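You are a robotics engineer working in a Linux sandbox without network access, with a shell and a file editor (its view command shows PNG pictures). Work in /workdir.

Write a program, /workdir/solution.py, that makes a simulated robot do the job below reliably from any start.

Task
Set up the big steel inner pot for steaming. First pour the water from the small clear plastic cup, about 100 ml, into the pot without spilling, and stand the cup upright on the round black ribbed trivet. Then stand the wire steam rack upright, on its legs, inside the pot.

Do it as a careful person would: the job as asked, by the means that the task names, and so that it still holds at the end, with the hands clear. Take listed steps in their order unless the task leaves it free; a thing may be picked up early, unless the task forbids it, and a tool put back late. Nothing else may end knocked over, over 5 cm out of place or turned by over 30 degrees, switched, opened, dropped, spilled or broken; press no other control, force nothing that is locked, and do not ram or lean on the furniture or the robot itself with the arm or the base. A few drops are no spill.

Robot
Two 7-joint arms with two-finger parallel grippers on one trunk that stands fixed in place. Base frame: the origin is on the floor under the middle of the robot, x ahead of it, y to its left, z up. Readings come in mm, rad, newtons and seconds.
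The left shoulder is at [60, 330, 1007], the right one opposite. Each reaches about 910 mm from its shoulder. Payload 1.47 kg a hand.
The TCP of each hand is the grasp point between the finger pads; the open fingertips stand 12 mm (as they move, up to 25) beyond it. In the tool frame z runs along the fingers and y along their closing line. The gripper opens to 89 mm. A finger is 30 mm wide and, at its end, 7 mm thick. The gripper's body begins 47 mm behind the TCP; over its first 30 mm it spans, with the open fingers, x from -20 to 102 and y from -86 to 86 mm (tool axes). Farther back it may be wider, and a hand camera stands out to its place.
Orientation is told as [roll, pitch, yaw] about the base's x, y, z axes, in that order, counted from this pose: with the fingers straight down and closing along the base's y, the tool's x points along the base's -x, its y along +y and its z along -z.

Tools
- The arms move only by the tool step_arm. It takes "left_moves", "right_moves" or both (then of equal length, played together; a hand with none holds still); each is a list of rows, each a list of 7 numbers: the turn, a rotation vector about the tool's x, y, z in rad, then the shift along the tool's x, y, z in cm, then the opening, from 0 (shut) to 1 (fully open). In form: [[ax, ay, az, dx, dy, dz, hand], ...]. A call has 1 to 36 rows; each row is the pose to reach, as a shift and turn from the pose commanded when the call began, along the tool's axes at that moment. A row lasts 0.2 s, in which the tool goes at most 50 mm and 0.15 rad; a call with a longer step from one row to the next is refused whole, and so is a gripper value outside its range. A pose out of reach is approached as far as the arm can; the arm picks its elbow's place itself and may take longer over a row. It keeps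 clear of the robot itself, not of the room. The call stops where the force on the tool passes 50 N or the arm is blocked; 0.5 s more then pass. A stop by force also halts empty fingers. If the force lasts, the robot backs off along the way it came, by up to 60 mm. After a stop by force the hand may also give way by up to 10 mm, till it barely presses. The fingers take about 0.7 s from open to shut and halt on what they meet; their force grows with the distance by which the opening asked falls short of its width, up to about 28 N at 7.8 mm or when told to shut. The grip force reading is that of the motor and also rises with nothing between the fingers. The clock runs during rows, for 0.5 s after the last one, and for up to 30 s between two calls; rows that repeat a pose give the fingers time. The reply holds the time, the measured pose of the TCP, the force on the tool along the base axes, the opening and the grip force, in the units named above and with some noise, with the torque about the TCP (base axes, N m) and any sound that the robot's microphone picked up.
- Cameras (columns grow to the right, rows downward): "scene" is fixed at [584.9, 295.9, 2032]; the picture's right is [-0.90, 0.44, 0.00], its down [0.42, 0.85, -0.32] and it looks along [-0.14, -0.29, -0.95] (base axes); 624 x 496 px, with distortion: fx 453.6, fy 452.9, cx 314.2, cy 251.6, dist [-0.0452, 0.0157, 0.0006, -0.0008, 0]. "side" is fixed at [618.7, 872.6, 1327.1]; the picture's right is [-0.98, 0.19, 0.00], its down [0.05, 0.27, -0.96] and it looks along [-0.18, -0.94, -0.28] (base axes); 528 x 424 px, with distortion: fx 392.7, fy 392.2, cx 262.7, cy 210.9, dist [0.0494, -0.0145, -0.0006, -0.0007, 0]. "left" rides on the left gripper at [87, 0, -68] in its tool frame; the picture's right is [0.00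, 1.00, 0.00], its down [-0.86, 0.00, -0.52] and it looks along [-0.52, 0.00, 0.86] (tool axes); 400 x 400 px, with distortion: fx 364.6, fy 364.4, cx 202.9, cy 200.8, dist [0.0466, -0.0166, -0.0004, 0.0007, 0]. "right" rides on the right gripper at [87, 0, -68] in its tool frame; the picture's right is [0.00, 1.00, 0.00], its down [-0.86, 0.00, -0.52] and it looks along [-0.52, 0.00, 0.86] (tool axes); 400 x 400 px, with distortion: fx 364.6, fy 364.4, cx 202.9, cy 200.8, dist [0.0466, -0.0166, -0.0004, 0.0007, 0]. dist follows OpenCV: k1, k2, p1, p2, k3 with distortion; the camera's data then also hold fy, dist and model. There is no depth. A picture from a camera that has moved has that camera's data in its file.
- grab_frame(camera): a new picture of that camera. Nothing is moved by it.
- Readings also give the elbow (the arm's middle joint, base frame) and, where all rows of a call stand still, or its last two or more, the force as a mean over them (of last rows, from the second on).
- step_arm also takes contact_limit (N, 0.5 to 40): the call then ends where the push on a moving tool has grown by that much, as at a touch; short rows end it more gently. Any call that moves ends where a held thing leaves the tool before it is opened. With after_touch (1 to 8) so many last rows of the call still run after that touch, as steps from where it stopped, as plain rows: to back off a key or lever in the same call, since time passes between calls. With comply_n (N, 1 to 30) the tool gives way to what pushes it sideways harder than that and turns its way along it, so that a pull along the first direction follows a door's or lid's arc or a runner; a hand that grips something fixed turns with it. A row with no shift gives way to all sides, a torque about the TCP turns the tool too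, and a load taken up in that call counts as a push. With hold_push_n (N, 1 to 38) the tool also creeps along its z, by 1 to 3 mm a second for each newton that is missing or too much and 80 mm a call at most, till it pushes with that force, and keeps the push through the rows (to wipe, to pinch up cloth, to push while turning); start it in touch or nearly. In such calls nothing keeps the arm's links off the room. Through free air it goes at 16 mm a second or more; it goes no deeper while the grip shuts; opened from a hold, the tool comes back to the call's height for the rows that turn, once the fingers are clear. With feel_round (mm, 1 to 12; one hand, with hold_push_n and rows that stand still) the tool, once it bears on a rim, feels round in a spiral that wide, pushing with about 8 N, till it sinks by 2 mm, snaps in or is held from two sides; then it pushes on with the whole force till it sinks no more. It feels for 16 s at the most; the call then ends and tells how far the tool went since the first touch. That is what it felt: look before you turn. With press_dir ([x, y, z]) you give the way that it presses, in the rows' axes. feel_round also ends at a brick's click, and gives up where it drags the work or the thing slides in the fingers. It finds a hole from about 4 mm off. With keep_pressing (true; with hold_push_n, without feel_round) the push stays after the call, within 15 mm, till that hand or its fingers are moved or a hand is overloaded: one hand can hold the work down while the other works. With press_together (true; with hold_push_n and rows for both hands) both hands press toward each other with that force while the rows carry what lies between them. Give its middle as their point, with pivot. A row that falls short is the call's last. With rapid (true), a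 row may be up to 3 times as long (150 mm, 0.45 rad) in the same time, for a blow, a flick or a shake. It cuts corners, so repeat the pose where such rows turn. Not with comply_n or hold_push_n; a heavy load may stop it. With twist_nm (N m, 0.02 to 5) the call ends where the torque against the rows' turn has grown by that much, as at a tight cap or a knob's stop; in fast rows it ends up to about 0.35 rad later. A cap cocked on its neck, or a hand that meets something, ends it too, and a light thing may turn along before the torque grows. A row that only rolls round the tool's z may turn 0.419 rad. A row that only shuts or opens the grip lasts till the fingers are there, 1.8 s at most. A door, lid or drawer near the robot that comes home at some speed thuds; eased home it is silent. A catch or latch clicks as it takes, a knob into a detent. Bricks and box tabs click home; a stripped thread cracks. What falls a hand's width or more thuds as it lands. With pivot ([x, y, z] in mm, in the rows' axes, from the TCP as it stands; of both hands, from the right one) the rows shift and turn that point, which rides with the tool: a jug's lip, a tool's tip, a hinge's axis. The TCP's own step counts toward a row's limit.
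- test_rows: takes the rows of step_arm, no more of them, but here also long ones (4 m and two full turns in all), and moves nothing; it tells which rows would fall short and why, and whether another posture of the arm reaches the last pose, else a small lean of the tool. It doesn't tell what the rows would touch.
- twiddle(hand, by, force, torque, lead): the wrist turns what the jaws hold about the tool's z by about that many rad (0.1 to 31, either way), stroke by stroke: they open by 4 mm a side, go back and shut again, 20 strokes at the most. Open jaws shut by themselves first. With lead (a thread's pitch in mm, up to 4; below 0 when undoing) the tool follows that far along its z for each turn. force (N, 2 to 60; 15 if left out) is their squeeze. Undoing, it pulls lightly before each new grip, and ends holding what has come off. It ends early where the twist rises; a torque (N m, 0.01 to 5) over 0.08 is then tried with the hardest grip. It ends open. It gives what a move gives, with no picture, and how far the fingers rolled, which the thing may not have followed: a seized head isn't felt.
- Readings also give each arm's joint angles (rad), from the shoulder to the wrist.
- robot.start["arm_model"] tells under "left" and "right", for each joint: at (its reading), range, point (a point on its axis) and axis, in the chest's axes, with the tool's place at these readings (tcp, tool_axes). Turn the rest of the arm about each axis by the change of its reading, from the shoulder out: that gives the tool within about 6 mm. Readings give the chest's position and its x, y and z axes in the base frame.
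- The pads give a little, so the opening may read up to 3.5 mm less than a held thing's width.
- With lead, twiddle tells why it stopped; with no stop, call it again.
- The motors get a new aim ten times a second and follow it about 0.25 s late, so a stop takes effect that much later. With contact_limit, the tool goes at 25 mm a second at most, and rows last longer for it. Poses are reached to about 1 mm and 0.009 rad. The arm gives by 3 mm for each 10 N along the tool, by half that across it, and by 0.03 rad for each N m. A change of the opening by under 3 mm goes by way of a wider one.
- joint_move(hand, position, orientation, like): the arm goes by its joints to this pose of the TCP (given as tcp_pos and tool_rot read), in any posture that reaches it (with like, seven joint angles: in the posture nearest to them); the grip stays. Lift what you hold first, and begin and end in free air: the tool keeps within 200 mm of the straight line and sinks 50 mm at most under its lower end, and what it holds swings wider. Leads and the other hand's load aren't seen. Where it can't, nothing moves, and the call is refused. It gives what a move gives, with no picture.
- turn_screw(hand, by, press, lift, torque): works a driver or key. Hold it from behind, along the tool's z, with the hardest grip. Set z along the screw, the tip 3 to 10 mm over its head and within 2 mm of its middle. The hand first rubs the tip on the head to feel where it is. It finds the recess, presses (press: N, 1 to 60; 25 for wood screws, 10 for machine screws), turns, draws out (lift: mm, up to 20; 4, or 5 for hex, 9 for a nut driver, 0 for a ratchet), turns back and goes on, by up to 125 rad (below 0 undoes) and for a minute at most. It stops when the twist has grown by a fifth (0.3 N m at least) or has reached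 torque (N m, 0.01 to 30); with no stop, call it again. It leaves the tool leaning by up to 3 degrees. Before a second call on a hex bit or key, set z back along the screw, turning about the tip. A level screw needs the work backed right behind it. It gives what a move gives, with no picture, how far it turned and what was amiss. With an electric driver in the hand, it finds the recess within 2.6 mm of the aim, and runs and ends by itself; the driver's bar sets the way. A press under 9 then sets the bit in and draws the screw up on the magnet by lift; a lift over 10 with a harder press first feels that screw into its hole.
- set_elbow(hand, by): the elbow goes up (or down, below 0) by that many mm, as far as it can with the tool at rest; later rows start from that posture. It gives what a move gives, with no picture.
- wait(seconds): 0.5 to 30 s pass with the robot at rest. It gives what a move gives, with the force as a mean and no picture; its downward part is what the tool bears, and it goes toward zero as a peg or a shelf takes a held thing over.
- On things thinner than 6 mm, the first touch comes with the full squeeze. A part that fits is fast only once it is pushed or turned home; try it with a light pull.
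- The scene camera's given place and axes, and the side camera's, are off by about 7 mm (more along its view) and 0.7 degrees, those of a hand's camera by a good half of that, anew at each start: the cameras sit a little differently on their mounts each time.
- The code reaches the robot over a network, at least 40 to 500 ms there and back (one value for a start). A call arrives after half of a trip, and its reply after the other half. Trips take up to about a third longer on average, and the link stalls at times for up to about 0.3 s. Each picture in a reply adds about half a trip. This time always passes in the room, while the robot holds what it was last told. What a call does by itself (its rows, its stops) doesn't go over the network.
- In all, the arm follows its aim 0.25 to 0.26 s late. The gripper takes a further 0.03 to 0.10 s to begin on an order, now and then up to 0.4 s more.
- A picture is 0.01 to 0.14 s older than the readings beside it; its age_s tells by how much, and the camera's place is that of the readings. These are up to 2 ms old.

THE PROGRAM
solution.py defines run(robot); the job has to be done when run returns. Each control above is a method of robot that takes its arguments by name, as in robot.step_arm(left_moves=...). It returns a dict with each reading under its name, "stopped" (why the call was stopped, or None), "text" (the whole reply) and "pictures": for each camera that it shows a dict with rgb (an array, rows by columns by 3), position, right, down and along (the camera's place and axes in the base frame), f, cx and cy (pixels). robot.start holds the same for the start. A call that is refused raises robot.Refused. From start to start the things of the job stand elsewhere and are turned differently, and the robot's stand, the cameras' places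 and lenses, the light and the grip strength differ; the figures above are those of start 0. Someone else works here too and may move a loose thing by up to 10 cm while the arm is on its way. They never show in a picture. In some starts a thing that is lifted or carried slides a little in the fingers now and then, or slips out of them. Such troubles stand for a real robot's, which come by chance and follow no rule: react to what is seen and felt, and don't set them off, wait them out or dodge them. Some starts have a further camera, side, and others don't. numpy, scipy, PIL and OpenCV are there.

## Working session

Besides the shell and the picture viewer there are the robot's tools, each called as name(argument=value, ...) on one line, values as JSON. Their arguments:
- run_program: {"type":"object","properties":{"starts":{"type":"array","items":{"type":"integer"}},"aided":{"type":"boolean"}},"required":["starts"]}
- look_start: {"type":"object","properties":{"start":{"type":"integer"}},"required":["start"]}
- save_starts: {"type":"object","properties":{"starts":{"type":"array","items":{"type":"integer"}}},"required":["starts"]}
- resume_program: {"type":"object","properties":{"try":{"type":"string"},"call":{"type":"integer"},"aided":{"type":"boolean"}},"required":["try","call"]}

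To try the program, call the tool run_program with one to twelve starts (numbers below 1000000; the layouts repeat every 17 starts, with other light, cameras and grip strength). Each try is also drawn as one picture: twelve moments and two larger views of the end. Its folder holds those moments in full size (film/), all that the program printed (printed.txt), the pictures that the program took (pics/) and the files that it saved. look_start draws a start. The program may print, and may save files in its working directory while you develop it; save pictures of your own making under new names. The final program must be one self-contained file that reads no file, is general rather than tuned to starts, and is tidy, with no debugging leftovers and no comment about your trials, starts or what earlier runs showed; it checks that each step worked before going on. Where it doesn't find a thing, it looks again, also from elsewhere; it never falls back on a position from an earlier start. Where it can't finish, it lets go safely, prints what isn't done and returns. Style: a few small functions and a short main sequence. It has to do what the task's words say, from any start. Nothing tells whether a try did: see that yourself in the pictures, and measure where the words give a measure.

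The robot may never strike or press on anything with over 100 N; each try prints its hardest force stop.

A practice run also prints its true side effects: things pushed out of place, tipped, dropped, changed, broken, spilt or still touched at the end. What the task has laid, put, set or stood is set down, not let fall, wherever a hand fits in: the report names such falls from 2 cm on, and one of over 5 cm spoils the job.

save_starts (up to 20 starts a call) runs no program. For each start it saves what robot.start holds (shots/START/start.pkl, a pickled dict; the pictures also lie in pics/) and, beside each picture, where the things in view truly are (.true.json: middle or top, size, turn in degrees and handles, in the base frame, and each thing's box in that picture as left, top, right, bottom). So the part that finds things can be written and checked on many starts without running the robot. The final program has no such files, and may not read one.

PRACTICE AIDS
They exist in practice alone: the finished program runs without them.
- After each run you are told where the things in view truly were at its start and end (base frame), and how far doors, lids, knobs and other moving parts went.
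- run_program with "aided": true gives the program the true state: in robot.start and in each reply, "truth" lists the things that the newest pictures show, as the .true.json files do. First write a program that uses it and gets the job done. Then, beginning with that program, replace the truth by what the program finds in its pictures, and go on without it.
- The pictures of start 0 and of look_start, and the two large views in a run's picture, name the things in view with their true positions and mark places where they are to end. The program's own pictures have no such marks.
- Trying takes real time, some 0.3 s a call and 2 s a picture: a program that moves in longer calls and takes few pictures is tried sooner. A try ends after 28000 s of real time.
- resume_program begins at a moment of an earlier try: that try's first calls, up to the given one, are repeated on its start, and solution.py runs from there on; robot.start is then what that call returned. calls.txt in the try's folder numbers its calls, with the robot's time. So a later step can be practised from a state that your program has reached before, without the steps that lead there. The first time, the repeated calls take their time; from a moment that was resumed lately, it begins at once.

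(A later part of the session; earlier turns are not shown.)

run_program(starts=[114,115,116,117,118,2048,3001,4007,5555,6180,7919,9001])

```text
start 114: the program ran to its end; ended at 219 s after 63 calls; force stops 0; side effects: none; picture: runs/013_start114/film.png
truly, at the start (base frame, mm): rice cup middle [400.0, 35.0, 940.0], turned -44.0 degrees; inner pot middle [600.0, -80.0, 992.0], turned -90.0 degrees; trivet middle [666.0, 160.0, 919.0], turned 178.0 degrees; steam rack middle [453.0, -488.0, 935.0], turned 98.0 degrees; inner pot top [600.0, -80.0, 914.0], turned -90.0 degrees
truly, at the end (base frame, mm): rice cup middle [668.0, 162.0, 958.0], turned 2.0 degrees; inner pot middle [600.0, -80.0, 992.0], turned -90.0 degrees; trivet middle [666.0, 160.0, 919.0], turned 178.0 degrees; steam rack middle [603.0, -79.0, 939.0], turned -155.0 degrees; inner pot top [600.0, -80.0, 914.0], turned -90.0 degrees
truly, parts that move: plus key slides from 0 (shut) to 2 (open) mm: -0 at the start, -0 to -0 on the way, -0 at the end; minus key slides from 0 (shut) to 2 (open) mm: -0 at the start, -0 to -0 on the way, -0 at the end; steam key slides from 0 (shut) to 2 (open) mm: -0 at the start, -0 to -0 on the way, -0 at the end; meat key slides from 0 (shut) to 2 (open) mm: -0 at the start, -0 to -0 on the way, -0 at the end; box near outer flap turns from 0 (shut) to 150 (open) degrees: 6.4 at the start, 6.4 to 6.4 on the way, 6.4 at the end; rice key slides from 0 (shut) to 2 (open) mm: -0 at the start, -0 to -0 on the way, -0 at the end; top drawer unit drawer slides from 0 (shut) to 475 (open) mm: 0 at the start, 0 to 0 on the way, 0 at the end; sear key slides from 0 (shut) to 2 (open) mm: -0 at the start, -0 to -0 on the way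, -0 at the end

start 115: the program ran to its end; ended at 224 s after 63 calls; force stops 0; side effects: none; picture: runs/013_start115/film.png
truly, at the start (base frame, mm): rice cup middle [484.0, 323.0, 940.0], turned 137.0 degrees; inner pot middle [650.0, -30.0, 992.0], turned -90.0 degrees; trivet middle [670.0, 240.0, 919.0], turned -90.0 degrees; steam rack middle [501.0, -386.0, 935.0], turned -163.0 degrees; inner pot top [650.0, -30.0, 914.0], turned -90.0 degrees
truly, at the end (base frame, mm): rice cup middle [670.0, 240.0, 958.0], turned 120.0 degrees; inner pot middle [650.0, -30.0, 992.0], turned -90.0 degrees; trivet middle [670.0, 240.0, 919.0], turned -90.0 degrees; steam rack middle [651.0, -29.0, 939.0], turned -153.0 degrees; inner pot top [650.0, -30.0, 914.0], turned -90.0 degrees
truly, parts that move: plus key slides from 0 (shut) to 2 (open) mm: -0 at the start, -0 to -0 on the way, -0 at the end; minus key slides from 0 (shut) to 2 (open) mm: -0 at the start, -0 to -0 on the way, -0 at the end; steam key slides from 0 (shut) to 2 (open) mm: -0 at the start, -0 to -0 on the way, -0 at the end; top drawer unit drawer slides from 0 (shut) to 475 (open) mm: 0 at the start, 0 to 0 on the way, 0 at the end; second drawer unit drawer slides from 0 (shut) to 475 (open) mm: 0 at the start, 0 to 0 on the way, 0 at the end; meat key slides from 0 (shut) to 2 (open) mm: -0 at the start, -0 to -0 on the way, -0 at the end; rice key slides from 0 (shut) to 2 (open) mm: -0 at the start, -0 to -0 on the way, -0 at the end; warm key slides from 0 (shut) to 2 (open) mm: -0 at the start, -0 to -0 on the way, -0 at the end

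start 116: the program ran to its end; ended at 228 s after 63 calls; force stops 0; side effects: none; picture: runs/013_start116/film.png
truly, at the start (base frame, mm): rice cup middle [443.0, 59.0, 940.0], turned -138.0 degrees; inner pot middle [650.0, -30.0, 992.0], turned -90.0 degrees; trivet middle [670.0, 218.0, 919.0], turned -90.0 degrees; steam rack middle [504.0, -374.0, 935.0], turned -80.0 degrees; inner pot top [650.0, -30.0, 914.0], turned -90.0 degrees
truly, at the end (base frame, mm): rice cup middle [670.0, 217.0, 958.0], turned -92.0 degrees; inner pot middle [650.0, -30.0, 992.0], turned -90.0 degrees; trivet middle [670.0, 218.0, 919.0], turned -90.0 degrees; steam rack middle [651.0, -30.0, 939.0], turned 27.0 degrees; inner pot top [650.0, -30.0, 914.0], turned -90.0 degrees
truly, parts that move: plus key slides from 0 (shut) to 2 (open) mm: -0 at the start, -0 to -0 on the way, -0 at the end; box near outer flap turns from 0 (shut) to 150 (open) degrees: 6.4 at the start, 6.4 to 6.4 on the way, 6.4 at the end; minus key slides from 0 (shut) to 2 (open) mm: -0 at the start, -0 to -0 on the way, -0 at the end; top drawer unit drawer slides from 0 (shut) to 475 (open) mm: 0 at the start, 0 to 0 on the way, 0 at the end; rice key slides from 0 (shut) to 2 (open) mm: -0 at the start, -0 to -0 on the way, -0 at the end; meat key slides from 0 (shut) to 2 (open) mm: -0 at the start, -0 to -0 on the way, -0 at the end; sear key slides from 0 (shut) to 2 (open) mm: -0 at the start, -0 to -0 on the way, -0 at the end; slow key slides from 0 (shut) to 2 (open) mm: -0 at the start, -0 to -0 on the way, -0 at the end

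start 117: the program ran to its end; ended at 226 s after 64 calls; force stops 0; side effects: none; picture: runs/013_start117/film.png
truly, at the start (base frame, mm): rice cup middle [418.0, 424.0, 940.0], turned 173.0 degrees; inner pot middle [658.0, -29.0, 992.0], turned -178.0 degrees; trivet middle [648.0, 227.0, 919.0], turned 2.0 degrees; steam rack middle [454.0, -313.0, 935.0], turned -179.0 degrees; inner pot top [658.0, -29.0, 914.0], turned -178.0 degrees
truly, at the end (base frame, mm): rice cup middle [651.0, 228.0, 958.0], turned 145.0 degrees; inner pot middle [658.0, -29.0, 992.0], turned -178.0 degrees; trivet middle [648.0, 227.0, 919.0], turned 2.0 degrees; steam rack middle [658.0, -26.0, 939.0], turned -154.0 degrees; inner pot top [658.0, -29.0, 914.0], turned -178.0 degrees
truly, parts that move: plus key slides from 0 (shut) to 2 (open) mm: -0 at the start, -0 to -0 on the way, -0 at the end; minus key slides from 0 (shut) to 2 (open) mm: -0 at the start, -0 to -0 on the way, -0 at the end; steam key slides from 0 (shut) to 2 (open) mm: -0 at the start, -0 to -0 on the way, -0 at the end; meat key slides from 0 (shut) to 2 (open) mm: -0 at the start, -0 to -0 on the way, -0 at the end; rice key slides from 0 (shut) to 2 (open) mm: -0 at the start, -0 to -0 on the way, -0 at the end; warm key slides from 0 (shut) to 2 (open) mm: -0 at the start, -0 to -0 on the way, -0 at the end; slow key slides from 0 (shut) to 2 (open) mm: -0 at the start, -0 to -0 on the way, -0 at the end; sear key slides from 0 (shut) to 2 (open) mm: -0 at the start, -0 to -0 on the way, -0 at the end

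start 118: the program ran to its end; ended at 261 s after 79 calls; force stops 0; side effects: none; picture: runs/013_start118/film.png
truly, at the start (base frame, mm): rice cup middle [413.0, 269.0, 940.0], turned 143.0 degrees; inner pot middle [650.0, -30.0, 992.0], turned -90.0 degrees; trivet middle [740.0, 226.0, 919.0], turned 8.0 degrees; steam rack middle [509.0, -333.0, 935.0], turned -173.0 degrees; inner pot top [650.0, -30.0, 914.0], turned -90.0 degrees
truly, at the end (base frame, mm): rice cup middle [739.0, 227.0, 958.0], turned 146.0 degrees; inner pot middle [650.0, -30.0, 992.0], turned -90.0 degrees; trivet middle [740.0, 226.0, 919.0], turned 8.0 degrees; steam rack middle [651.0, -28.0, 939.0], turned -153.0 degrees; inner pot top [650.0, -30.0, 914.0], turned -90.0 degrees
truly, parts that move: plus key slides from 0 (shut) to 2 (open) mm: -0 at the start, -0 to -0 on the way, -0 at the end; minus key slides from 0 (shut) to 2 (open) mm: -0 at the start, -0 to -0 on the way, -0 at the end; steam key slides from 0 (shut) to 2 (open) mm: -0 at the start, -0 to -0 on the way, -0 at the end; rice key slides from 0 (shut) to 2 (open) mm: -0 at the start, -0 to -0 on the way, -0 at the end; meat key slides from 0 (shut) to 2 (open) mm: -0 at the start, -0 to -0 on the way, -0 at the end; top drawer unit drawer slides from 0 (shut) to 475 (open) mm: 0 at the start, 0 to 0 on the way, 0 at the end; second drawer unit drawer slides from 0 (shut) to 475 (open) mm: 0 at the start, 0 to 0 on the way, 0 at the end; warm key slides from 0 (shut) to 2 (open) mm: -0 at the start, -0 to -0 on the way, -0 at the end
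Trouble: the steam rack was moved, or something is in the way

start 2048: the program ran to its end; ended at 232 s after 74 calls; force stops 0; side effects: none; picture: runs/013_start2048/film.png
truly, at the start (base frame, mm): rice cup middle [56.0, 665.0, 940.0], turned -19.0 degrees; inner pot middle [481.0, 509.0, 992.0], turned -45.0 degrees; trivet middle [354.0, 726.0, 919.0], turned -134.0 degrees; steam rack middle [590.0, 167.0, 935.0], turned 57.0 degrees; inner pot top [481.0, 509.0, 914.0], turned -45.0 degrees; glass lid middle [-64.0, 856.0, 935.0], turned -45.0 degrees
truly, at the end (base frame, mm): rice cup middle [353.0, 725.0, 958.0], turned -57.0 degrees; inner pot middle [481.0, 509.0, 992.0], turned -45.0 degrees; trivet middle [354.0, 726.0, 919.0], turned -134.0 degrees; steam rack middle [481.0, 507.0, 939.0], turned 23.0 degrees; inner pot top [481.0, 509.0, 914.0], turned -45.0 degrees
truly, parts that move: plus key slides from 0 (shut) to 2 (open) mm: -0 at the start, -0 to -0 on the way, -0 at the end; minus key slides from 0 (shut) to 2 (open) mm: -0 at the start, -0 to -0 on the way, -0 at the end; steam key slides from 0 (shut) to 2 (open) mm: -0 at the start, -0 to -0 on the way, -0 at the end; meat key slides from 0 (shut) to 2 (open) mm: -0 at the start, -0 to -0 on the way, -0 at the end; rice key slides from 0 (shut) to 2 (open) mm: -0 at the start, -0 to -0 on the way, -0 at the end; warm key slides from 0 (shut) to 2 (open) mm: -0 at the start, -0 to -0 on the way, -0 at the end; slow key slides from 0 (shut) to 2 (open) mm: -0 at the start, -0 to -0 on the way, -0 at the end; sear key slides from 0 (shut) to 2 (open) mm: -0 at the start, -0 to -0 on the way, -0 at the end
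Trouble: the steam rack was moved, or something is in the way

start 3001: the program ran to its end; ended at 274 s after 77 calls; force stops 0; side effects: none; picture: runs/013_start3001/film.png
truly, at the start (base frame, mm): rice cup middle [425.0, 307.0, 940.0], turned 75.0 degrees; inner pot middle [600.0, -80.0, 992.0], turned -90.0 degrees; trivet middle [618.0, 162.0, 919.0], turned -77.0 degrees; steam rack middle [413.0, -440.0, 935.0], turned -160.0 degrees; inner pot top [600.0, -80.0, 914.0], turned -90.0 degrees
truly, at the end (base frame, mm): rice cup middle [620.0, 160.0, 958.0], turned 61.0 degrees; inner pot middle [600.0, -80.0, 992.0], turned -90.0 degrees; trivet middle [618.0, 162.0, 919.0], turned -77.0 degrees; steam rack middle [600.0, -78.0, 939.0], turned -155.0 degrees; inner pot top [600.0, -80.0, 914.0], turned -90.0 degrees
truly, parts that move: plus key slides from 0 (shut) to 2 (open) mm: -0 at the start, -0 to -0 on the way, -0 at the end; minus key slides from 0 (shut) to 2 (open) mm: -0 at the start, -0 to -0 on the way, -0 at the end; steam key slides from 0 (shut) to 2 (open) mm: -0 at the start, -0 to -0 on the way, -0 at the end; meat key slides from 0 (shut) to 2 (open) mm: -0 at the start, -0 to -0 on the way, -0 at the end; box near outer flap turns from 0 (shut) to 150 (open) degrees: 6.4 at the start, 6.4 to 6.4 on the way, 6.4 at the end; rice key slides from 0 (shut) to 2 (open) mm: -0 at the start, -0 to -0 on the way, -0 at the end; warm key slides from 0 (shut) to 2 (open) mm: -0 at the start, -0 to -0 on the way, -0 at the end; slow key slides from 0 (shut) to 2 (open) mm: -0 at the start, -0 to -0 on the way, -0 at the end
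Trouble: the steam rack was moved, or something is in the way

start 4007: the program ran to its end; ended at 218 s after 64 calls; force stops 0; side effects: none; picture: runs/013_start4007/film.png
truly, at the start (base frame, mm): rice cup middle [400.0, 35.0, 940.0], turned -44.0 degrees; inner pot middle [600.0, -80.0, 992.0], turned -90.0 degrees; trivet middle [666.0, 160.0, 919.0], turned 178.0 degrees; steam rack middle [453.0, -488.0, 935.0], turned 98.0 degrees; inner pot top [600.0, -80.0, 914.0], turned -90.0 degrees
truly, at the end (base frame, mm): rice cup middle [669.0, 160.0, 958.0], turned 5.0 degrees; inner pot middle [600.0, -80.0, 992.0], turned -90.0 degrees; trivet middle [666.0, 160.0, 919.0], turned 178.0 degrees; steam rack middle [603.0, -79.0, 939.0], turned -155.0 degrees; inner pot top [600.0, -80.0, 914.0], turned -90.0 degrees
truly, parts that move: plus key slides from 0 (shut) to 2 (open) mm: -0 at the start, -0 to -0 on the way, -0 at the end; minus key slides from 0 (shut) to 2 (open) mm: -0 at the start, -0 to -0 on the way, -0 at the end; steam key slides from 0 (shut) to 2 (open) mm: -0 at the start, -0 to -0 on the way, -0 at the end; meat key slides from 0 (shut) to 2 (open) mm: -0 at the start, -0 to -0 on the way, -0 at the end; box near outer flap turns from 0 (shut) to 150 (open) degrees: 6.4 at the start, 6.4 to 6.4 on the way, 6.4 at the end; rice key slides from 0 (shut) to 2 (open) mm: -0 at the start, -0 to -0 on the way, -0 at the end; top drawer unit drawer slides from 0 (shut) to 475 (open) mm: 0 at the start, 0 to 0 on the way, 0 at the end; sear key slides from 0 (shut) to 2 (open) mm: -0 at the start, -0 to -0 on the way, -0 at the end

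start 5555: the program ran to its end; ended at 230 s after 64 calls; force stops 0; side effects: none; picture: runs/013_start5555/film.png
truly, at the start (base frame, mm): rice cup middle [484.0, 323.0, 940.0], turned 137.0 degrees; inner pot middle [650.0, -30.0, 992.0], turned -90.0 degrees; trivet middle [670.0, 240.0, 919.0], turned -90.0 degrees; steam rack middle [501.0, -386.0, 935.0], turned -163.0 degrees; inner pot top [650.0, -30.0, 914.0], turned -90.0 degrees
truly, at the end (base frame, mm): rice cup middle [670.0, 237.0, 958.0], turned 130.0 degrees; inner pot middle [650.0, -30.0, 992.0], turned -90.0 degrees; trivet middle [670.0, 240.0, 919.0], turned -90.0 degrees; steam rack middle [650.0, -33.0, 939.0], turned -154.0 degrees; inner pot top [650.0, -30.0, 914.0], turned -90.0 degrees
truly, parts that move: plus key slides from 0 (shut) to 2 (open) mm: -0 at the start, -0 to -0 on the way, -0 at the end; minus key slides from 0 (shut) to 2 (open) mm: -0 at the start, -0 to -0 on the way, -0 at the end; top drawer unit drawer slides from 0 (shut) to 475 (open) mm: 0 at the start, 0 to 0 on the way, 0 at the end; second drawer unit drawer slides from 0 (shut) to 475 (open) mm: 0 at the start, 0 to 0 on the way, 0 at the end; steam key slides from 0 (shut) to 2 (open) mm: -0 at the start, -0 to -0 on the way, -0 at the end; meat key slides from 0 (shut) to 2 (open) mm: -0 at the start, -0 to -0 on the way, -0 at the end; rice key slides from 0 (shut) to 2 (open) mm: -0 at the start, -0 to -0 on the way, -0 at the end; warm key slides from 0 (shut) to 2 (open) mm: -0 at the start, -0 to -0 on the way, -0 at the end

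start 6180: the program ran to its end; ended at 473 s after 220 calls; force stops 0; side effects: steam rack tipped; steam rack was dropped, not set down; steam rack was let fall 14 cm into its place; picture: runs/013_start6180/film.png
truly, at the start (base frame, mm): rice cup middle [425.0, 307.0, 940.0], turned 75.0 degrees; inner pot middle [600.0, -80.0, 992.0], turned -90.0 degrees; trivet middle [618.0, 162.0, 919.0], turned -77.0 degrees; steam rack middle [413.0, -440.0, 935.0], turned -160.0 degrees; inner pot top [600.0, -80.0, 914.0], turned -90.0 degrees
truly, at the end (base frame, mm): rice cup middle [618.0, 162.0, 958.0], turned 61.0 degrees; inner pot middle [600.0, -80.0, 992.0], turned -90.0 degrees; trivet middle [618.0, 162.0, 919.0], turned -77.0 degrees; steam rack middle [595.0, -82.0, 939.0], turned 179.0 degrees; inner pot top [600.0, -80.0, 914.0], turned -90.0 degrees
truly, parts that move: plus key slides from 0 (shut) to 2 (open) mm: -0 at the start, -0 to -0 on the way, -0 at the end; minus key slides from 0 (shut) to 2 (open) mm: -0 at the start, -0 to -0 on the way, -0 at the end; steam key slides from 0 (shut) to 2 (open) mm: -0 at the start, -0 to -0 on the way, -0 at the end; meat key slides from 0 (shut) to 2 (open) mm: -0 at the start, -0 to -0 on the way, -0 at the end; rice key slides from 0 (shut) to 2 (open) mm: -0 at the start, -0 to -0 on the way, -0 at the end; warm key slides from 0 (shut) to 2 (open) mm: -0 at the start, -0 to -0 on the way, -0 at the end; box near outer flap turns from 0 (shut) to 150 (open) degrees: 6.4 at the start, 6.4 to 6.4 on the way, 6.4 at the end; slow key slides from 0 (shut) to 2 (open) mm: -0 at the start, -0 to -0 on the way, -0 at the end
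Trouble: the steam rack was moved, or something is in the way
Trouble: the steam rack slipped out of the fingers
Trouble: the steam rack is nowhere to be seen
Trouble: the steam rack is nowhere to be seen
Trouble: the steam rack is nowhere to be seen
Not done: stand the steam rack in the pot

start 7919: the program ran to its end; ended at 267 s after 79 calls; force stops 0; side effects: none; picture: runs/013_start7919/film.png
truly, at the start (base frame, mm): rice cup middle [443.0, 59.0, 940.0], turned -138.0 degrees; inner pot middle [650.0, -30.0, 992.0], turned -90.0 degrees; trivet middle [670.0, 218.0, 919.0], turned -90.0 degrees; steam rack middle [504.0, -374.0, 935.0], turned -80.0 degrees; inner pot top [650.0, -30.0, 914.0], turned -90.0 degrees
truly, at the end (base frame, mm): rice cup middle [672.0, 219.0, 958.0], turned -89.0 degrees; inner pot middle [650.0, -30.0, 992.0], turned -90.0 degrees; trivet middle [670.0, 218.0, 919.0], turned -90.0 degrees; steam rack middle [650.0, -28.0, 939.0], turned 26.0 degrees; inner pot top [650.0, -30.0, 914.0], turned -90.0 degrees
truly, parts that move: plus key slides from 0 (shut) to 2 (open) mm: -0 at the start, -0 to -0 on the way, -0 at the end; minus key slides from 0 (shut) to 2 (open) mm: -0 at the start, -0 to -0 on the way, -0 at the end; steam key slides from 0 (shut) to 2 (open) mm: -0 at the start, -0 to -0 on the way, -0 at the end; top drawer unit drawer slides from 0 (shut) to 475 (open) mm: 0 at the start, 0 to 0 on the way, 0 at the end; rice key slides from 0 (shut) to 2 (open) mm: -0 at the start, -0 to -0 on the way, -0 at the end; meat key slides from 0 (shut) to 2 (open) mm: -0 at the start, -0 to -0 on the way, -0 at the end; sear key slides from 0 (shut) to 2 (open) mm: -0 at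 the start, -0 to -0 on the way, -0 at the end; slow key slides from 0 (shut) to 2 (open) mm: -0 at the start, -0 to -0 on the way, -0 at the end
Trouble: the steam rack was moved, or something is in the way

start 9001: the program ran to its end; ended at 201 s after 60 calls; force stops 0; side effects: none; picture: runs/013_start9001/film.png
truly, at the start (base frame, mm): rice cup middle [56.0, 665.0, 940.0], turned -19.0 degrees; inner pot middle [481.0, 509.0, 992.0], turned -45.0 degrees; trivet middle [354.0, 726.0, 919.0], turned -134.0 degrees; steam rack middle [590.0, 167.0, 935.0], turned 57.0 degrees; inner pot top [481.0, 509.0, 914.0], turned -45.0 degrees; glass lid middle [-64.0, 856.0, 935.0], turned -45.0 degrees
truly, at the end (base frame, mm): rice cup middle [355.0, 725.0, 958.0], turned -56.0 degrees; inner pot middle [481.0, 509.0, 992.0], turned -45.0 degrees; trivet middle [354.0, 726.0, 919.0], turned -134.0 degrees; steam rack middle [482.0, 509.0, 939.0], turned 23.0 degrees; inner pot top [481.0, 509.0, 914.0], turned -45.0 degrees
truly, parts that move: plus key slides from 0 (shut) to 2 (open) mm: -0 at the start, -0 to -0 on the way, -0 at the end; minus key slides from 0 (shut) to 2 (open) mm: -0 at the start, -0 to -0 on the way, -0 at the end; steam key slides from 0 (shut) to 2 (open) mm: -0 at the start, -0 to -0 on the way, -0 at the end; meat key slides from 0 (shut) to 2 (open) mm: -0 at the start, -0 to -0 on the way, -0 at the end; rice key slides from 0 (shut) to 2 (open) mm: -0 at the start, -0 to -0 on the way, -0 at the end; warm key slides from 0 (shut) to 2 (open) mm: -0 at the start, -0 to -0 on the way, -0 at the end; slow key slides from 0 (shut) to 2 (open) mm: -0 at the start, -0 to -0 on the way, -0 at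 the end; sear key slides from 0 (shut) to 2 (open) mm: -0 at the start, -0 to -0 on the way, -0 at the end
```

```bash
cd /workdir; sed -n 50,92p runs/013_start6180/calls.txt | cut -c1-260; ls runs/013_start6180; ls runs/013_start6180/pics | grep png | sed -n 14,34p | tr '\n' ' '
```

```text
50 172.1 s grab_frame
51 174.5 s wait
52 176.1 s wait
53 178.7 s step_arm
54 179.6 s step_arm
55 182.8 s step_arm
56 182.8 s grab_frame
57 186.5 s step_arm
58 186.6 s grab_frame
59 188.3 s step_arm
60 189.2 s step_arm
61 191.2 s step_arm
62 191.2 s grab_frame
63 196.5 s step_arm
64 200.7 s step_arm
65 200.7 s grab_frame
66 204.4 s step_arm
67 205.9 s step_arm
68 209.1 s step_arm
69 213.7 s step_arm
70 215.2 s wait
71 216.8 s wait
72 218.1 s step_arm
73 220.1 s step_arm
74 220.1 s grab_frame
75 222.5 s step_arm
76 222.5 s grab_frame
77 228.1 s step_arm
78 228.2 s grab_frame
79 235.5 s step_arm
80 235.5 s grab_frame
81 238.3 s step_arm
82 238.3 s grab_frame
83 241.5 s step_arm
84 241.6 s grab_frame
85 244.1 s step_arm
86 244.1 s grab_frame
87 247.7 s step_arm
88 247.8 s grab_frame
89 250.3 s step_arm
90 250.4 s grab_frame
91 253.9 s step_arm
92 254.0 s grab_frame
calls.txt
film
film.png
pics
printed.txt
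solution.py
055_left.png 059_right.png 061_right.png 066_right.png 069_right.png 076_right.png 078_right.png 082_right.png 086_right.png 096_right.png 099_right.png 101_scene.png 103_left.png 105_left.png 108_left.png 110_left.png 112_left.png 114_left.png 116_left.png 119_left.png 121_left.png 
```

View /workdir/runs/013_start6180/film.png

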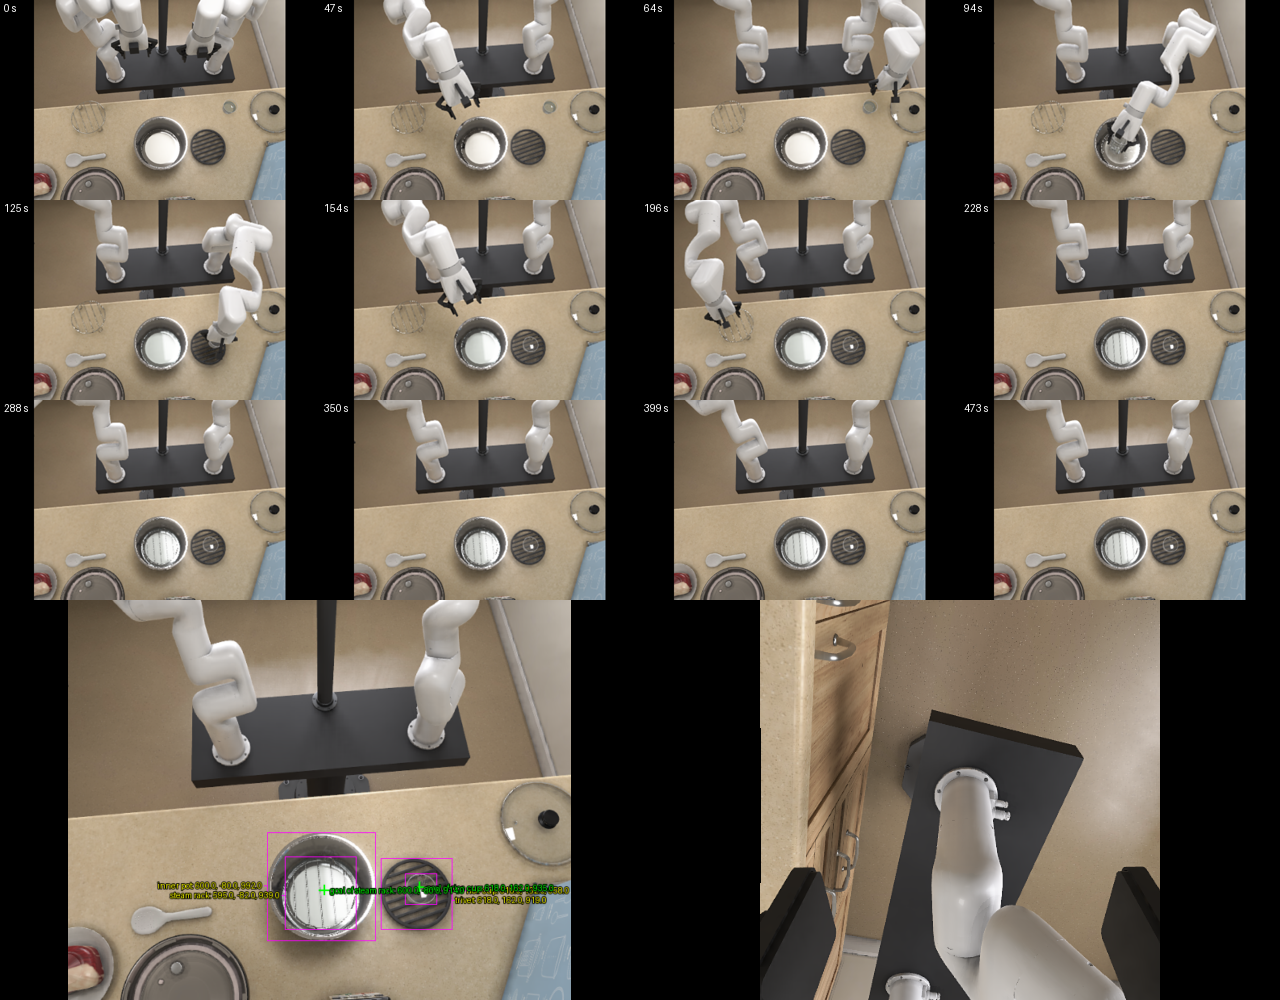

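```bash
cd /workdir; cat > dev/probe.py <<'E'


def run(robot):
    s=robot.start
    print([k for k in s if k!='text'])
    print(s.get('text'))
    for c in ('right','scene','side'):
        try:
            r=robot.grab_frame(camera=c); print(c,[ (t['name'],{k:v for k,v in t.items() if k not in('name','box')}) for t in r.get('truth',[]) if 'rack' in t['name']])
        except Exception as e: print(c,e)
E
cat dev/main.py dev/probe.py > solution.py
```

```text
(no output)
```

resume_program(try="013_start6180", call=69, aided=true)

```text
start 6180: the program ran to its end; ended at 214 s after 3 calls; force stops 0; side effects: steam rack tipped; steam rack was dropped, not set down; steam rack was let fall 14 cm into its place; picture: runs/014_start6180/film.png
truly, at the start (base frame, mm): rice cup middle [425.0, 307.0, 940.0], turned 75.0 degrees; inner pot middle [600.0, -80.0, 992.0], turned -90.0 degrees; trivet middle [618.0, 162.0, 919.0], turned -77.0 degrees; steam rack middle [413.0, -440.0, 935.0], turned -160.0 degrees; inner pot top [600.0, -80.0, 914.0], turned -90.0 degrees
truly, at the end (base frame, mm): rice cup middle [618.0, 162.0, 958.0], turned 61.0 degrees; inner pot middle [600.0, -80.0, 992.0], turned -90.0 degrees; trivet middle [618.0, 162.0, 919.0], turned -77.0 degrees; steam rack middle [595.0, -82.0, 939.0], turned 179.0 degrees; inner pot top [600.0, -80.0, 914.0], turned -90.0 degrees; plus key middle [838.0, -72.0, 1068.0], slid to -0.0 (shut 0.0, open 2.0); steam key middle [838.0, -64.0, 1022.0], slid to -0.0 (shut 0.0, open 2.0); minus key middle [841.0, 16.0, 1068.0], slid to -0.0 (shut 0.0, open 2.0); meat key middle [839.0, -28.0, 1022.0], slid to -0.0 (shut 0.0, open 2.0); warm key middle [838.0, -64.0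, 993.0], slid to -0.0 (shut 0.0, open 2.0); rice key middle [841.0, 8.0, 1022.0], slid to -0.0 (shut 0.0, open 2.0); slow key middle [839.0, -28.0, 993.0], slid to -0.0 (shut 0.0, open 2.0); start key middle [838.0, -54.0, 961.0], slid to -0.0 (shut 0.0, open 2.0); sear key middle [841.0, 8.0, 993.0], slid to -0.0 (shut 0.0, open 2.0); cancel key middle [840.0, -2.0, 961.0], slid to -0.0 (shut 0.0, open 2.0); pressure lid middle [815.0, -405.0, 954.0], turned -70.0 degrees
truly, parts that move: plus key slides from 0 (shut) to 2 (open) mm: -0 at the start, -0 to -0 on the way, -0 at the end; minus key slides from 0 (shut) to 2 (open) mm: -0 at the start, -0 to -0 on the way, -0 at the end; steam key slides from 0 (shut) to 2 (open) mm: -0 at the start, -0 to -0 on the way, -0 at the end; meat key slides from 0 (shut) to 2 (open) mm: -0 at the start, -0 to -0 on the way, -0 at the end; rice key slides from 0 (shut) to 2 (open) mm: -0 at the start, -0 to -0 on the way, -0 at the end; warm key slides from 0 (shut) to 2 (open) mm: -0 at the start, -0 to -0 on the way, -0 at the end; box near outer flap turns from 0 (shut) to 150 (open) degrees: 6.4 at the start, 6.4 to 6.4 on the way, 6.4 at the end; top drawer unit drawer slides from 0 (shut) to 475 (open) mm: 0 at the start, 0 to 0 on the way, 0 at the end
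['stopped', 'time_s', 'left_tcp_pos', 'left_tool_rot', 'left_ft_force', 'left_ft_torque', 'left_grip_width', 'left_gripper_force', 'left_joint angles', 'left_elbow', 'right_tcp_pos', 'right_tool_rot', 'right_ft_force', 'right_ft_torque', 'right_grip_width', 'right_gripper_force', 'right_joint angles', 'right_elbow', "right joints allow a turn about the tool's z of", 'chest position', 'chest axes', 'stopped in row 21 (right hand)', 'truth', 'pictures', 'arm_model']
time_s: 213.7
left_tcp_pos: [129.6, 599.3, 1299.1]
left_tool_rot: [0.003, -0.005, -1.829]
left_ft_force: [-0.3, 0.2, 0.3]
left_ft_torque: [-0.01, 0.01, 0.0]
left_grip_width: 88.8
left_gripper_force: 0.1
left_joint angles: [-0.571, -0.4, -0.428, 1.351, -0.188, 2.154, 0.239]
left_elbow: [-11.2, 309.9, 1296.5]
right_tcp_pos: [592.8, -131.9, 1177.6]
right_tool_rot: [0.002, 0.267, -2.719]
right_ft_force: [0.4, 1.9, -1.0]
right_ft_torque: [-0.09, 0.01, -0.03]
right_grip_width: 0.1
right_gripper_force: 19.0
right_joint angles: [0.564, 0.154, -0.248, 1.335, 0.065, 1.393, -0.101]
right_elbow: [148.8, -291.8, 1288.4]
right joints allow a turn about the tool's z of: [3.142, -2.967]
chest position: [0.1, 0.2, 1006.9]
chest axes: [[1.0, 0.0, 0.0], [0.0, 1.0, -0.0003], [0.0, 0.0003, 1.0]]
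stopped in row 21 (right hand): the held thing left the tool; the commanded pose is now the measured one
right [('steam rack', {'centre': [595.0, -68.0, 954.0], 'size': [180.0, 180.0, 50.0], 'yaw': 179.0, 'tilt': 170, 'foot_top_z': [908.0, 1001.0]})]
scene [('steam rack', {'centre': [595.0, -82.0, 939.0], 'size': [180.0, 180.0, 50.0], 'yaw': 179.0, 'tilt': 180, 'foot_top_z': [914.0, 964.0]})]
side [('steam rack', {'centre': [595.0, -82.0, 939.0], 'size': [180.0, 180.0, 50.0], 'yaw': 179.0, 'tilt': 180, 'foot_top_z': [914.0, 964.0]})]
```

resume_program(try="013_start6180", call=68, aided=true)

```text
start 6180: the program ran to its end; ended at 209 s after 3 calls; force stops 0; side effects: steam rack is still touched; picture: runs/015_start6180/film.png
truly, at the start (base frame, mm): rice cup middle [425.0, 307.0, 940.0], turned 75.0 degrees; inner pot middle [600.0, -80.0, 992.0], turned -90.0 degrees; trivet middle [618.0, 162.0, 919.0], turned -77.0 degrees; steam rack middle [413.0, -440.0, 935.0], turned -160.0 degrees; inner pot top [600.0, -80.0, 914.0], turned -90.0 degrees
truly, at the end (base frame, mm): rice cup middle [618.0, 162.0, 958.0], turned 61.0 degrees; inner pot middle [600.0, -80.0, 992.0], turned -90.0 degrees; trivet middle [618.0, 162.0, 919.0], turned -77.0 degrees; steam rack middle [473.0, -396.0, 1118.0], turned -163.0 degrees; inner pot top [600.0, -80.0, 914.0], turned -90.0 degrees; rice paddle middle [618.0, -463.0, 915.0], turned -87.0 degrees; pressure lid middle [815.0, -405.0, 954.0], turned -70.0 degrees
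truly, parts that move: plus key slides from 0 (shut) to 2 (open) mm: -0 at the start, -0 to -0 on the way, -0 at the end; minus key slides from 0 (shut) to 2 (open) mm: -0 at the start, -0 to -0 on the way, -0 at the end; steam key slides from 0 (shut) to 2 (open) mm: -0 at the start, -0 to -0 on the way, -0 at the end; meat key slides from 0 (shut) to 2 (open) mm: -0 at the start, -0 to -0 on the way, -0 at the end; rice key slides from 0 (shut) to 2 (open) mm: -0 at the start, -0 to -0 on the way, -0 at the end; warm key slides from 0 (shut) to 2 (open) mm: -0 at the start, -0 to -0 on the way, -0 at the end; box near outer flap turns from 0 (shut) to 150 (open) degrees: 6.4 at the start, 6.4 to 6.4 on the way, 6.4 at the end; top drawer unit drawer slides from 0 (shut) to 475 (open) mm: 0 at the start, 0 to 0 on the way, 0 at the end
['stopped', 'time_s', 'left_tcp_pos', 'left_tool_rot', 'left_ft_force', 'left_ft_torque', 'left_grip_width', 'left_gripper_force', 'left_joint angles', 'left_elbow', 'right_tcp_pos', 'right_tool_rot', 'right_ft_force', 'right_ft_torque', 'right_grip_width', 'right_gripper_force', 'right_joint angles', 'right_elbow', "right joints allow a turn about the tool's z of", 'chest position', 'chest axes', 'truth', 'pictures', 'arm_model']
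time_s: 209.1
left_tcp_pos: [129.7, 598.6, 1299.6]
left_tool_rot: [0.003, -0.003, -1.829]
left_ft_force: [-0.4, -0.2, 0.7]
left_ft_torque: [0.03, 0.0, 0.0]
left_grip_width: 88.8
left_gripper_force: 0.1
left_joint angles: [-0.571, -0.4, -0.428, 1.349, -0.188, 2.154, 0.239]
left_elbow: [-11.2, 308.9, 1296.5]
right_tcp_pos: [461.0, -398.1, 1158.9]
right_tool_rot: [0.002, 0.259, -2.836]
right_ft_force: [0.4, 0.8, -1.6]
right_ft_torque: [0.0, 0.02, -0.01]
right_grip_width: 69.7
right_gripper_force: 27.6
right_joint angles: [0.38, -0.454, -0.456, 1.948, -0.106, 1.363, -0.354]
right_elbow: [-9.2, -384.8, 1290.4]
right joints allow a turn about the tool's z of: [3.665, -3.491]
chest position: [0.1, -0.1, 1006.9]
chest axes: [[1.0, 0.0, 0.0], [0.0, 1.0, 0.0], [0.0, 0.0, 1.0]]
right [('steam rack', {'centre': [473.0, -396.0, 1118.0], 'size': [180.0, 180.0, 50.0], 'yaw': -163.0, 'tilt': 31, 'foot_top_z': [1045.0, 1190.0]})]
scene [('steam rack', {'centre': [473.0, -396.0, 1118.0], 'size': [180.0, 180.0, 50.0], 'yaw': -163.0, 'tilt': 31, 'foot_top_z': [1045.0, 1190.0]})]
side [('steam rack', {'centre': [473.0, -396.0, 1118.0], 'size': [180.0, 180.0, 50.0], 'yaw': -163.0, 'tilt': 31, 'foot_top_z': [1045.0, 1190.0]})]
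```

```bash
cd /workdir; cp dev/main.py solution.py; ls runs/015_start6180/pics | tail -8; python3 - <<'E'
import cv2,glob,numpy as np
P=lambda f:cv2.resize(cv2.imread(f),(400,400))
a=[sorted(glob.glob('runs/015_start6180/pics/*_%s.png'%c))[-1] for c in('right','side')]
b=sorted(glob.glob('runs/013_start6180/pics/*_right.png')); 
c=[sorted(glob.glob(f'runs/011_start{n}/pics/*_right.png'))[-2] for n in(102,105,107,103)]
print(a,c)
cv2.imwrite('/tmp/a.png',np.vstack([np.hstack([P(f) for f in a+['runs/013_start6180/pics/096_right.png','runs/013_start6180/pics/099_right.png']]),np.hstack([P(f) for f in c])]))
E
grep -h "^r.* 9[0-9][0-9] .*off" runs/0{07,08,11}_*/printed.txt | cut -c1-80 | awk '{print $0}' | head -40
```

```text
092_right.json
092_right.png
093_scene.json
093_scene.png
094_side.json
094_side.png
['runs/015_start6180/pics/092_right.png', 'runs/015_start6180/pics/094_side.png'] ['runs/011_start102/pics/069_right.png', 'runs/011_start105/pics/092_right.png', 'runs/011_start107/pics/096_right.png', 'runs/011_start103/pics/067_right.png']
r 235.6 n 84 [ 31 688 937  15   0] off [-0.   0.8 25.3  0.1  0. ] w 69.6 stopped
r 197.5 n 85 [ 27 661 937  15   0] off [ 0.   0.1 31.3  0.  -0.1] w 69.5 stopped
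r 195.4 n 85 [ 27 740 937  15   0] off [ 0.  -0.7 25.7 -0.1  0. ] w 69.6 stopped
r 242.6 n 84 [ 25 596 937  15   0] off [-0.   1.9 24.9  0.   0. ] w 69.5 stopped
r 190.8 n 84 [ 27 661 937  15   0] off [ 0.2  0.8 24.2  0.  -0.1] w 69.6 stopped
r 256.4 n 84 [ 27 662 937  15   0] off [ 0.   0.2 25.8  0.1  0.3] w 70.0 stopped
r 217.3 n 84 [ 29 619 937  15   0] off [-0.1  0.1 24.9  0.  -0.1] w 69.8 stopped
r 230.0 n 84 [ 30 561 937  15   0] off [ 0.1 -0.2 25.7  0.1 -0.1] w 69.6 stopped
r 190.2 n 85 [ 27 440 937  15   0] off [-0.1  0.3 24.9  0.3  0.1] w 70.0 stopped
r 180.8 n 85 [ 31 682 937  15   0] off [-0.  -0.1 25.6  0.2 -0. ] w 69.6 stopped
r 182.1 n 84 [ 27 741 937  15   0] off [ 0.1  0.7 24.8  0.2 -0.3] w 69.6 stopped
r 250.0 n 84 [ 29 617 937  15   0] off [-0.1  0.  42.9  0.4  0.1] w 68.7 stopped
r 253.2 n 17 [ 29 617 937  15   0] off [ 0.1 -0.3 24.3  0.6  0.2] w 69.8 stopped
r 227.0 n 84 [ 29 618 937  15   0] off [ 0.1  0.4 25.4  0.   0.2] w 69.9 stopped
r 239.3 n 85 [ 26 595 937  15   0] off [ 0.   0.  35.4  0.2 -0.1] w 69.1 stopped
r 241.2 n 14 [ 26 595 937  15   0] off [ 0.  -0.2 33.6  0.1 -0.2] w 69.1 stopped
r 222.6 n 85 [ 30 558 937  15   0] off [-0.1  0.1 25.3  0.2 -0.1] w 69.4 stopped
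r 192.1 n 84 [ 27 436 937  15   0] off [-0.1 -0.4 38.   0.  -0. ] w 69.6 stopped
r 193.9 n 15 [ 27 436 937  15   0] off [-0.1 -0.  36.8 -0.1 -0. ] w 69.6 stopped
r 191.5 n 84 [ 25 595 937  15   0] off [ 0.  -0.2 32.1  0.1 -0.4] w 69.6 stopped
r 192.4 n 84 [ 33 644 937  15   0] off [ 0.   0.4 26.2 -0.1 -0.2] w 69.6 stopped
r 206.6 n 85 [ 27 664 937  15   0] off [ 0.1 -0.7 26.1  0.3 -0.1] w 69.9 stopped
```

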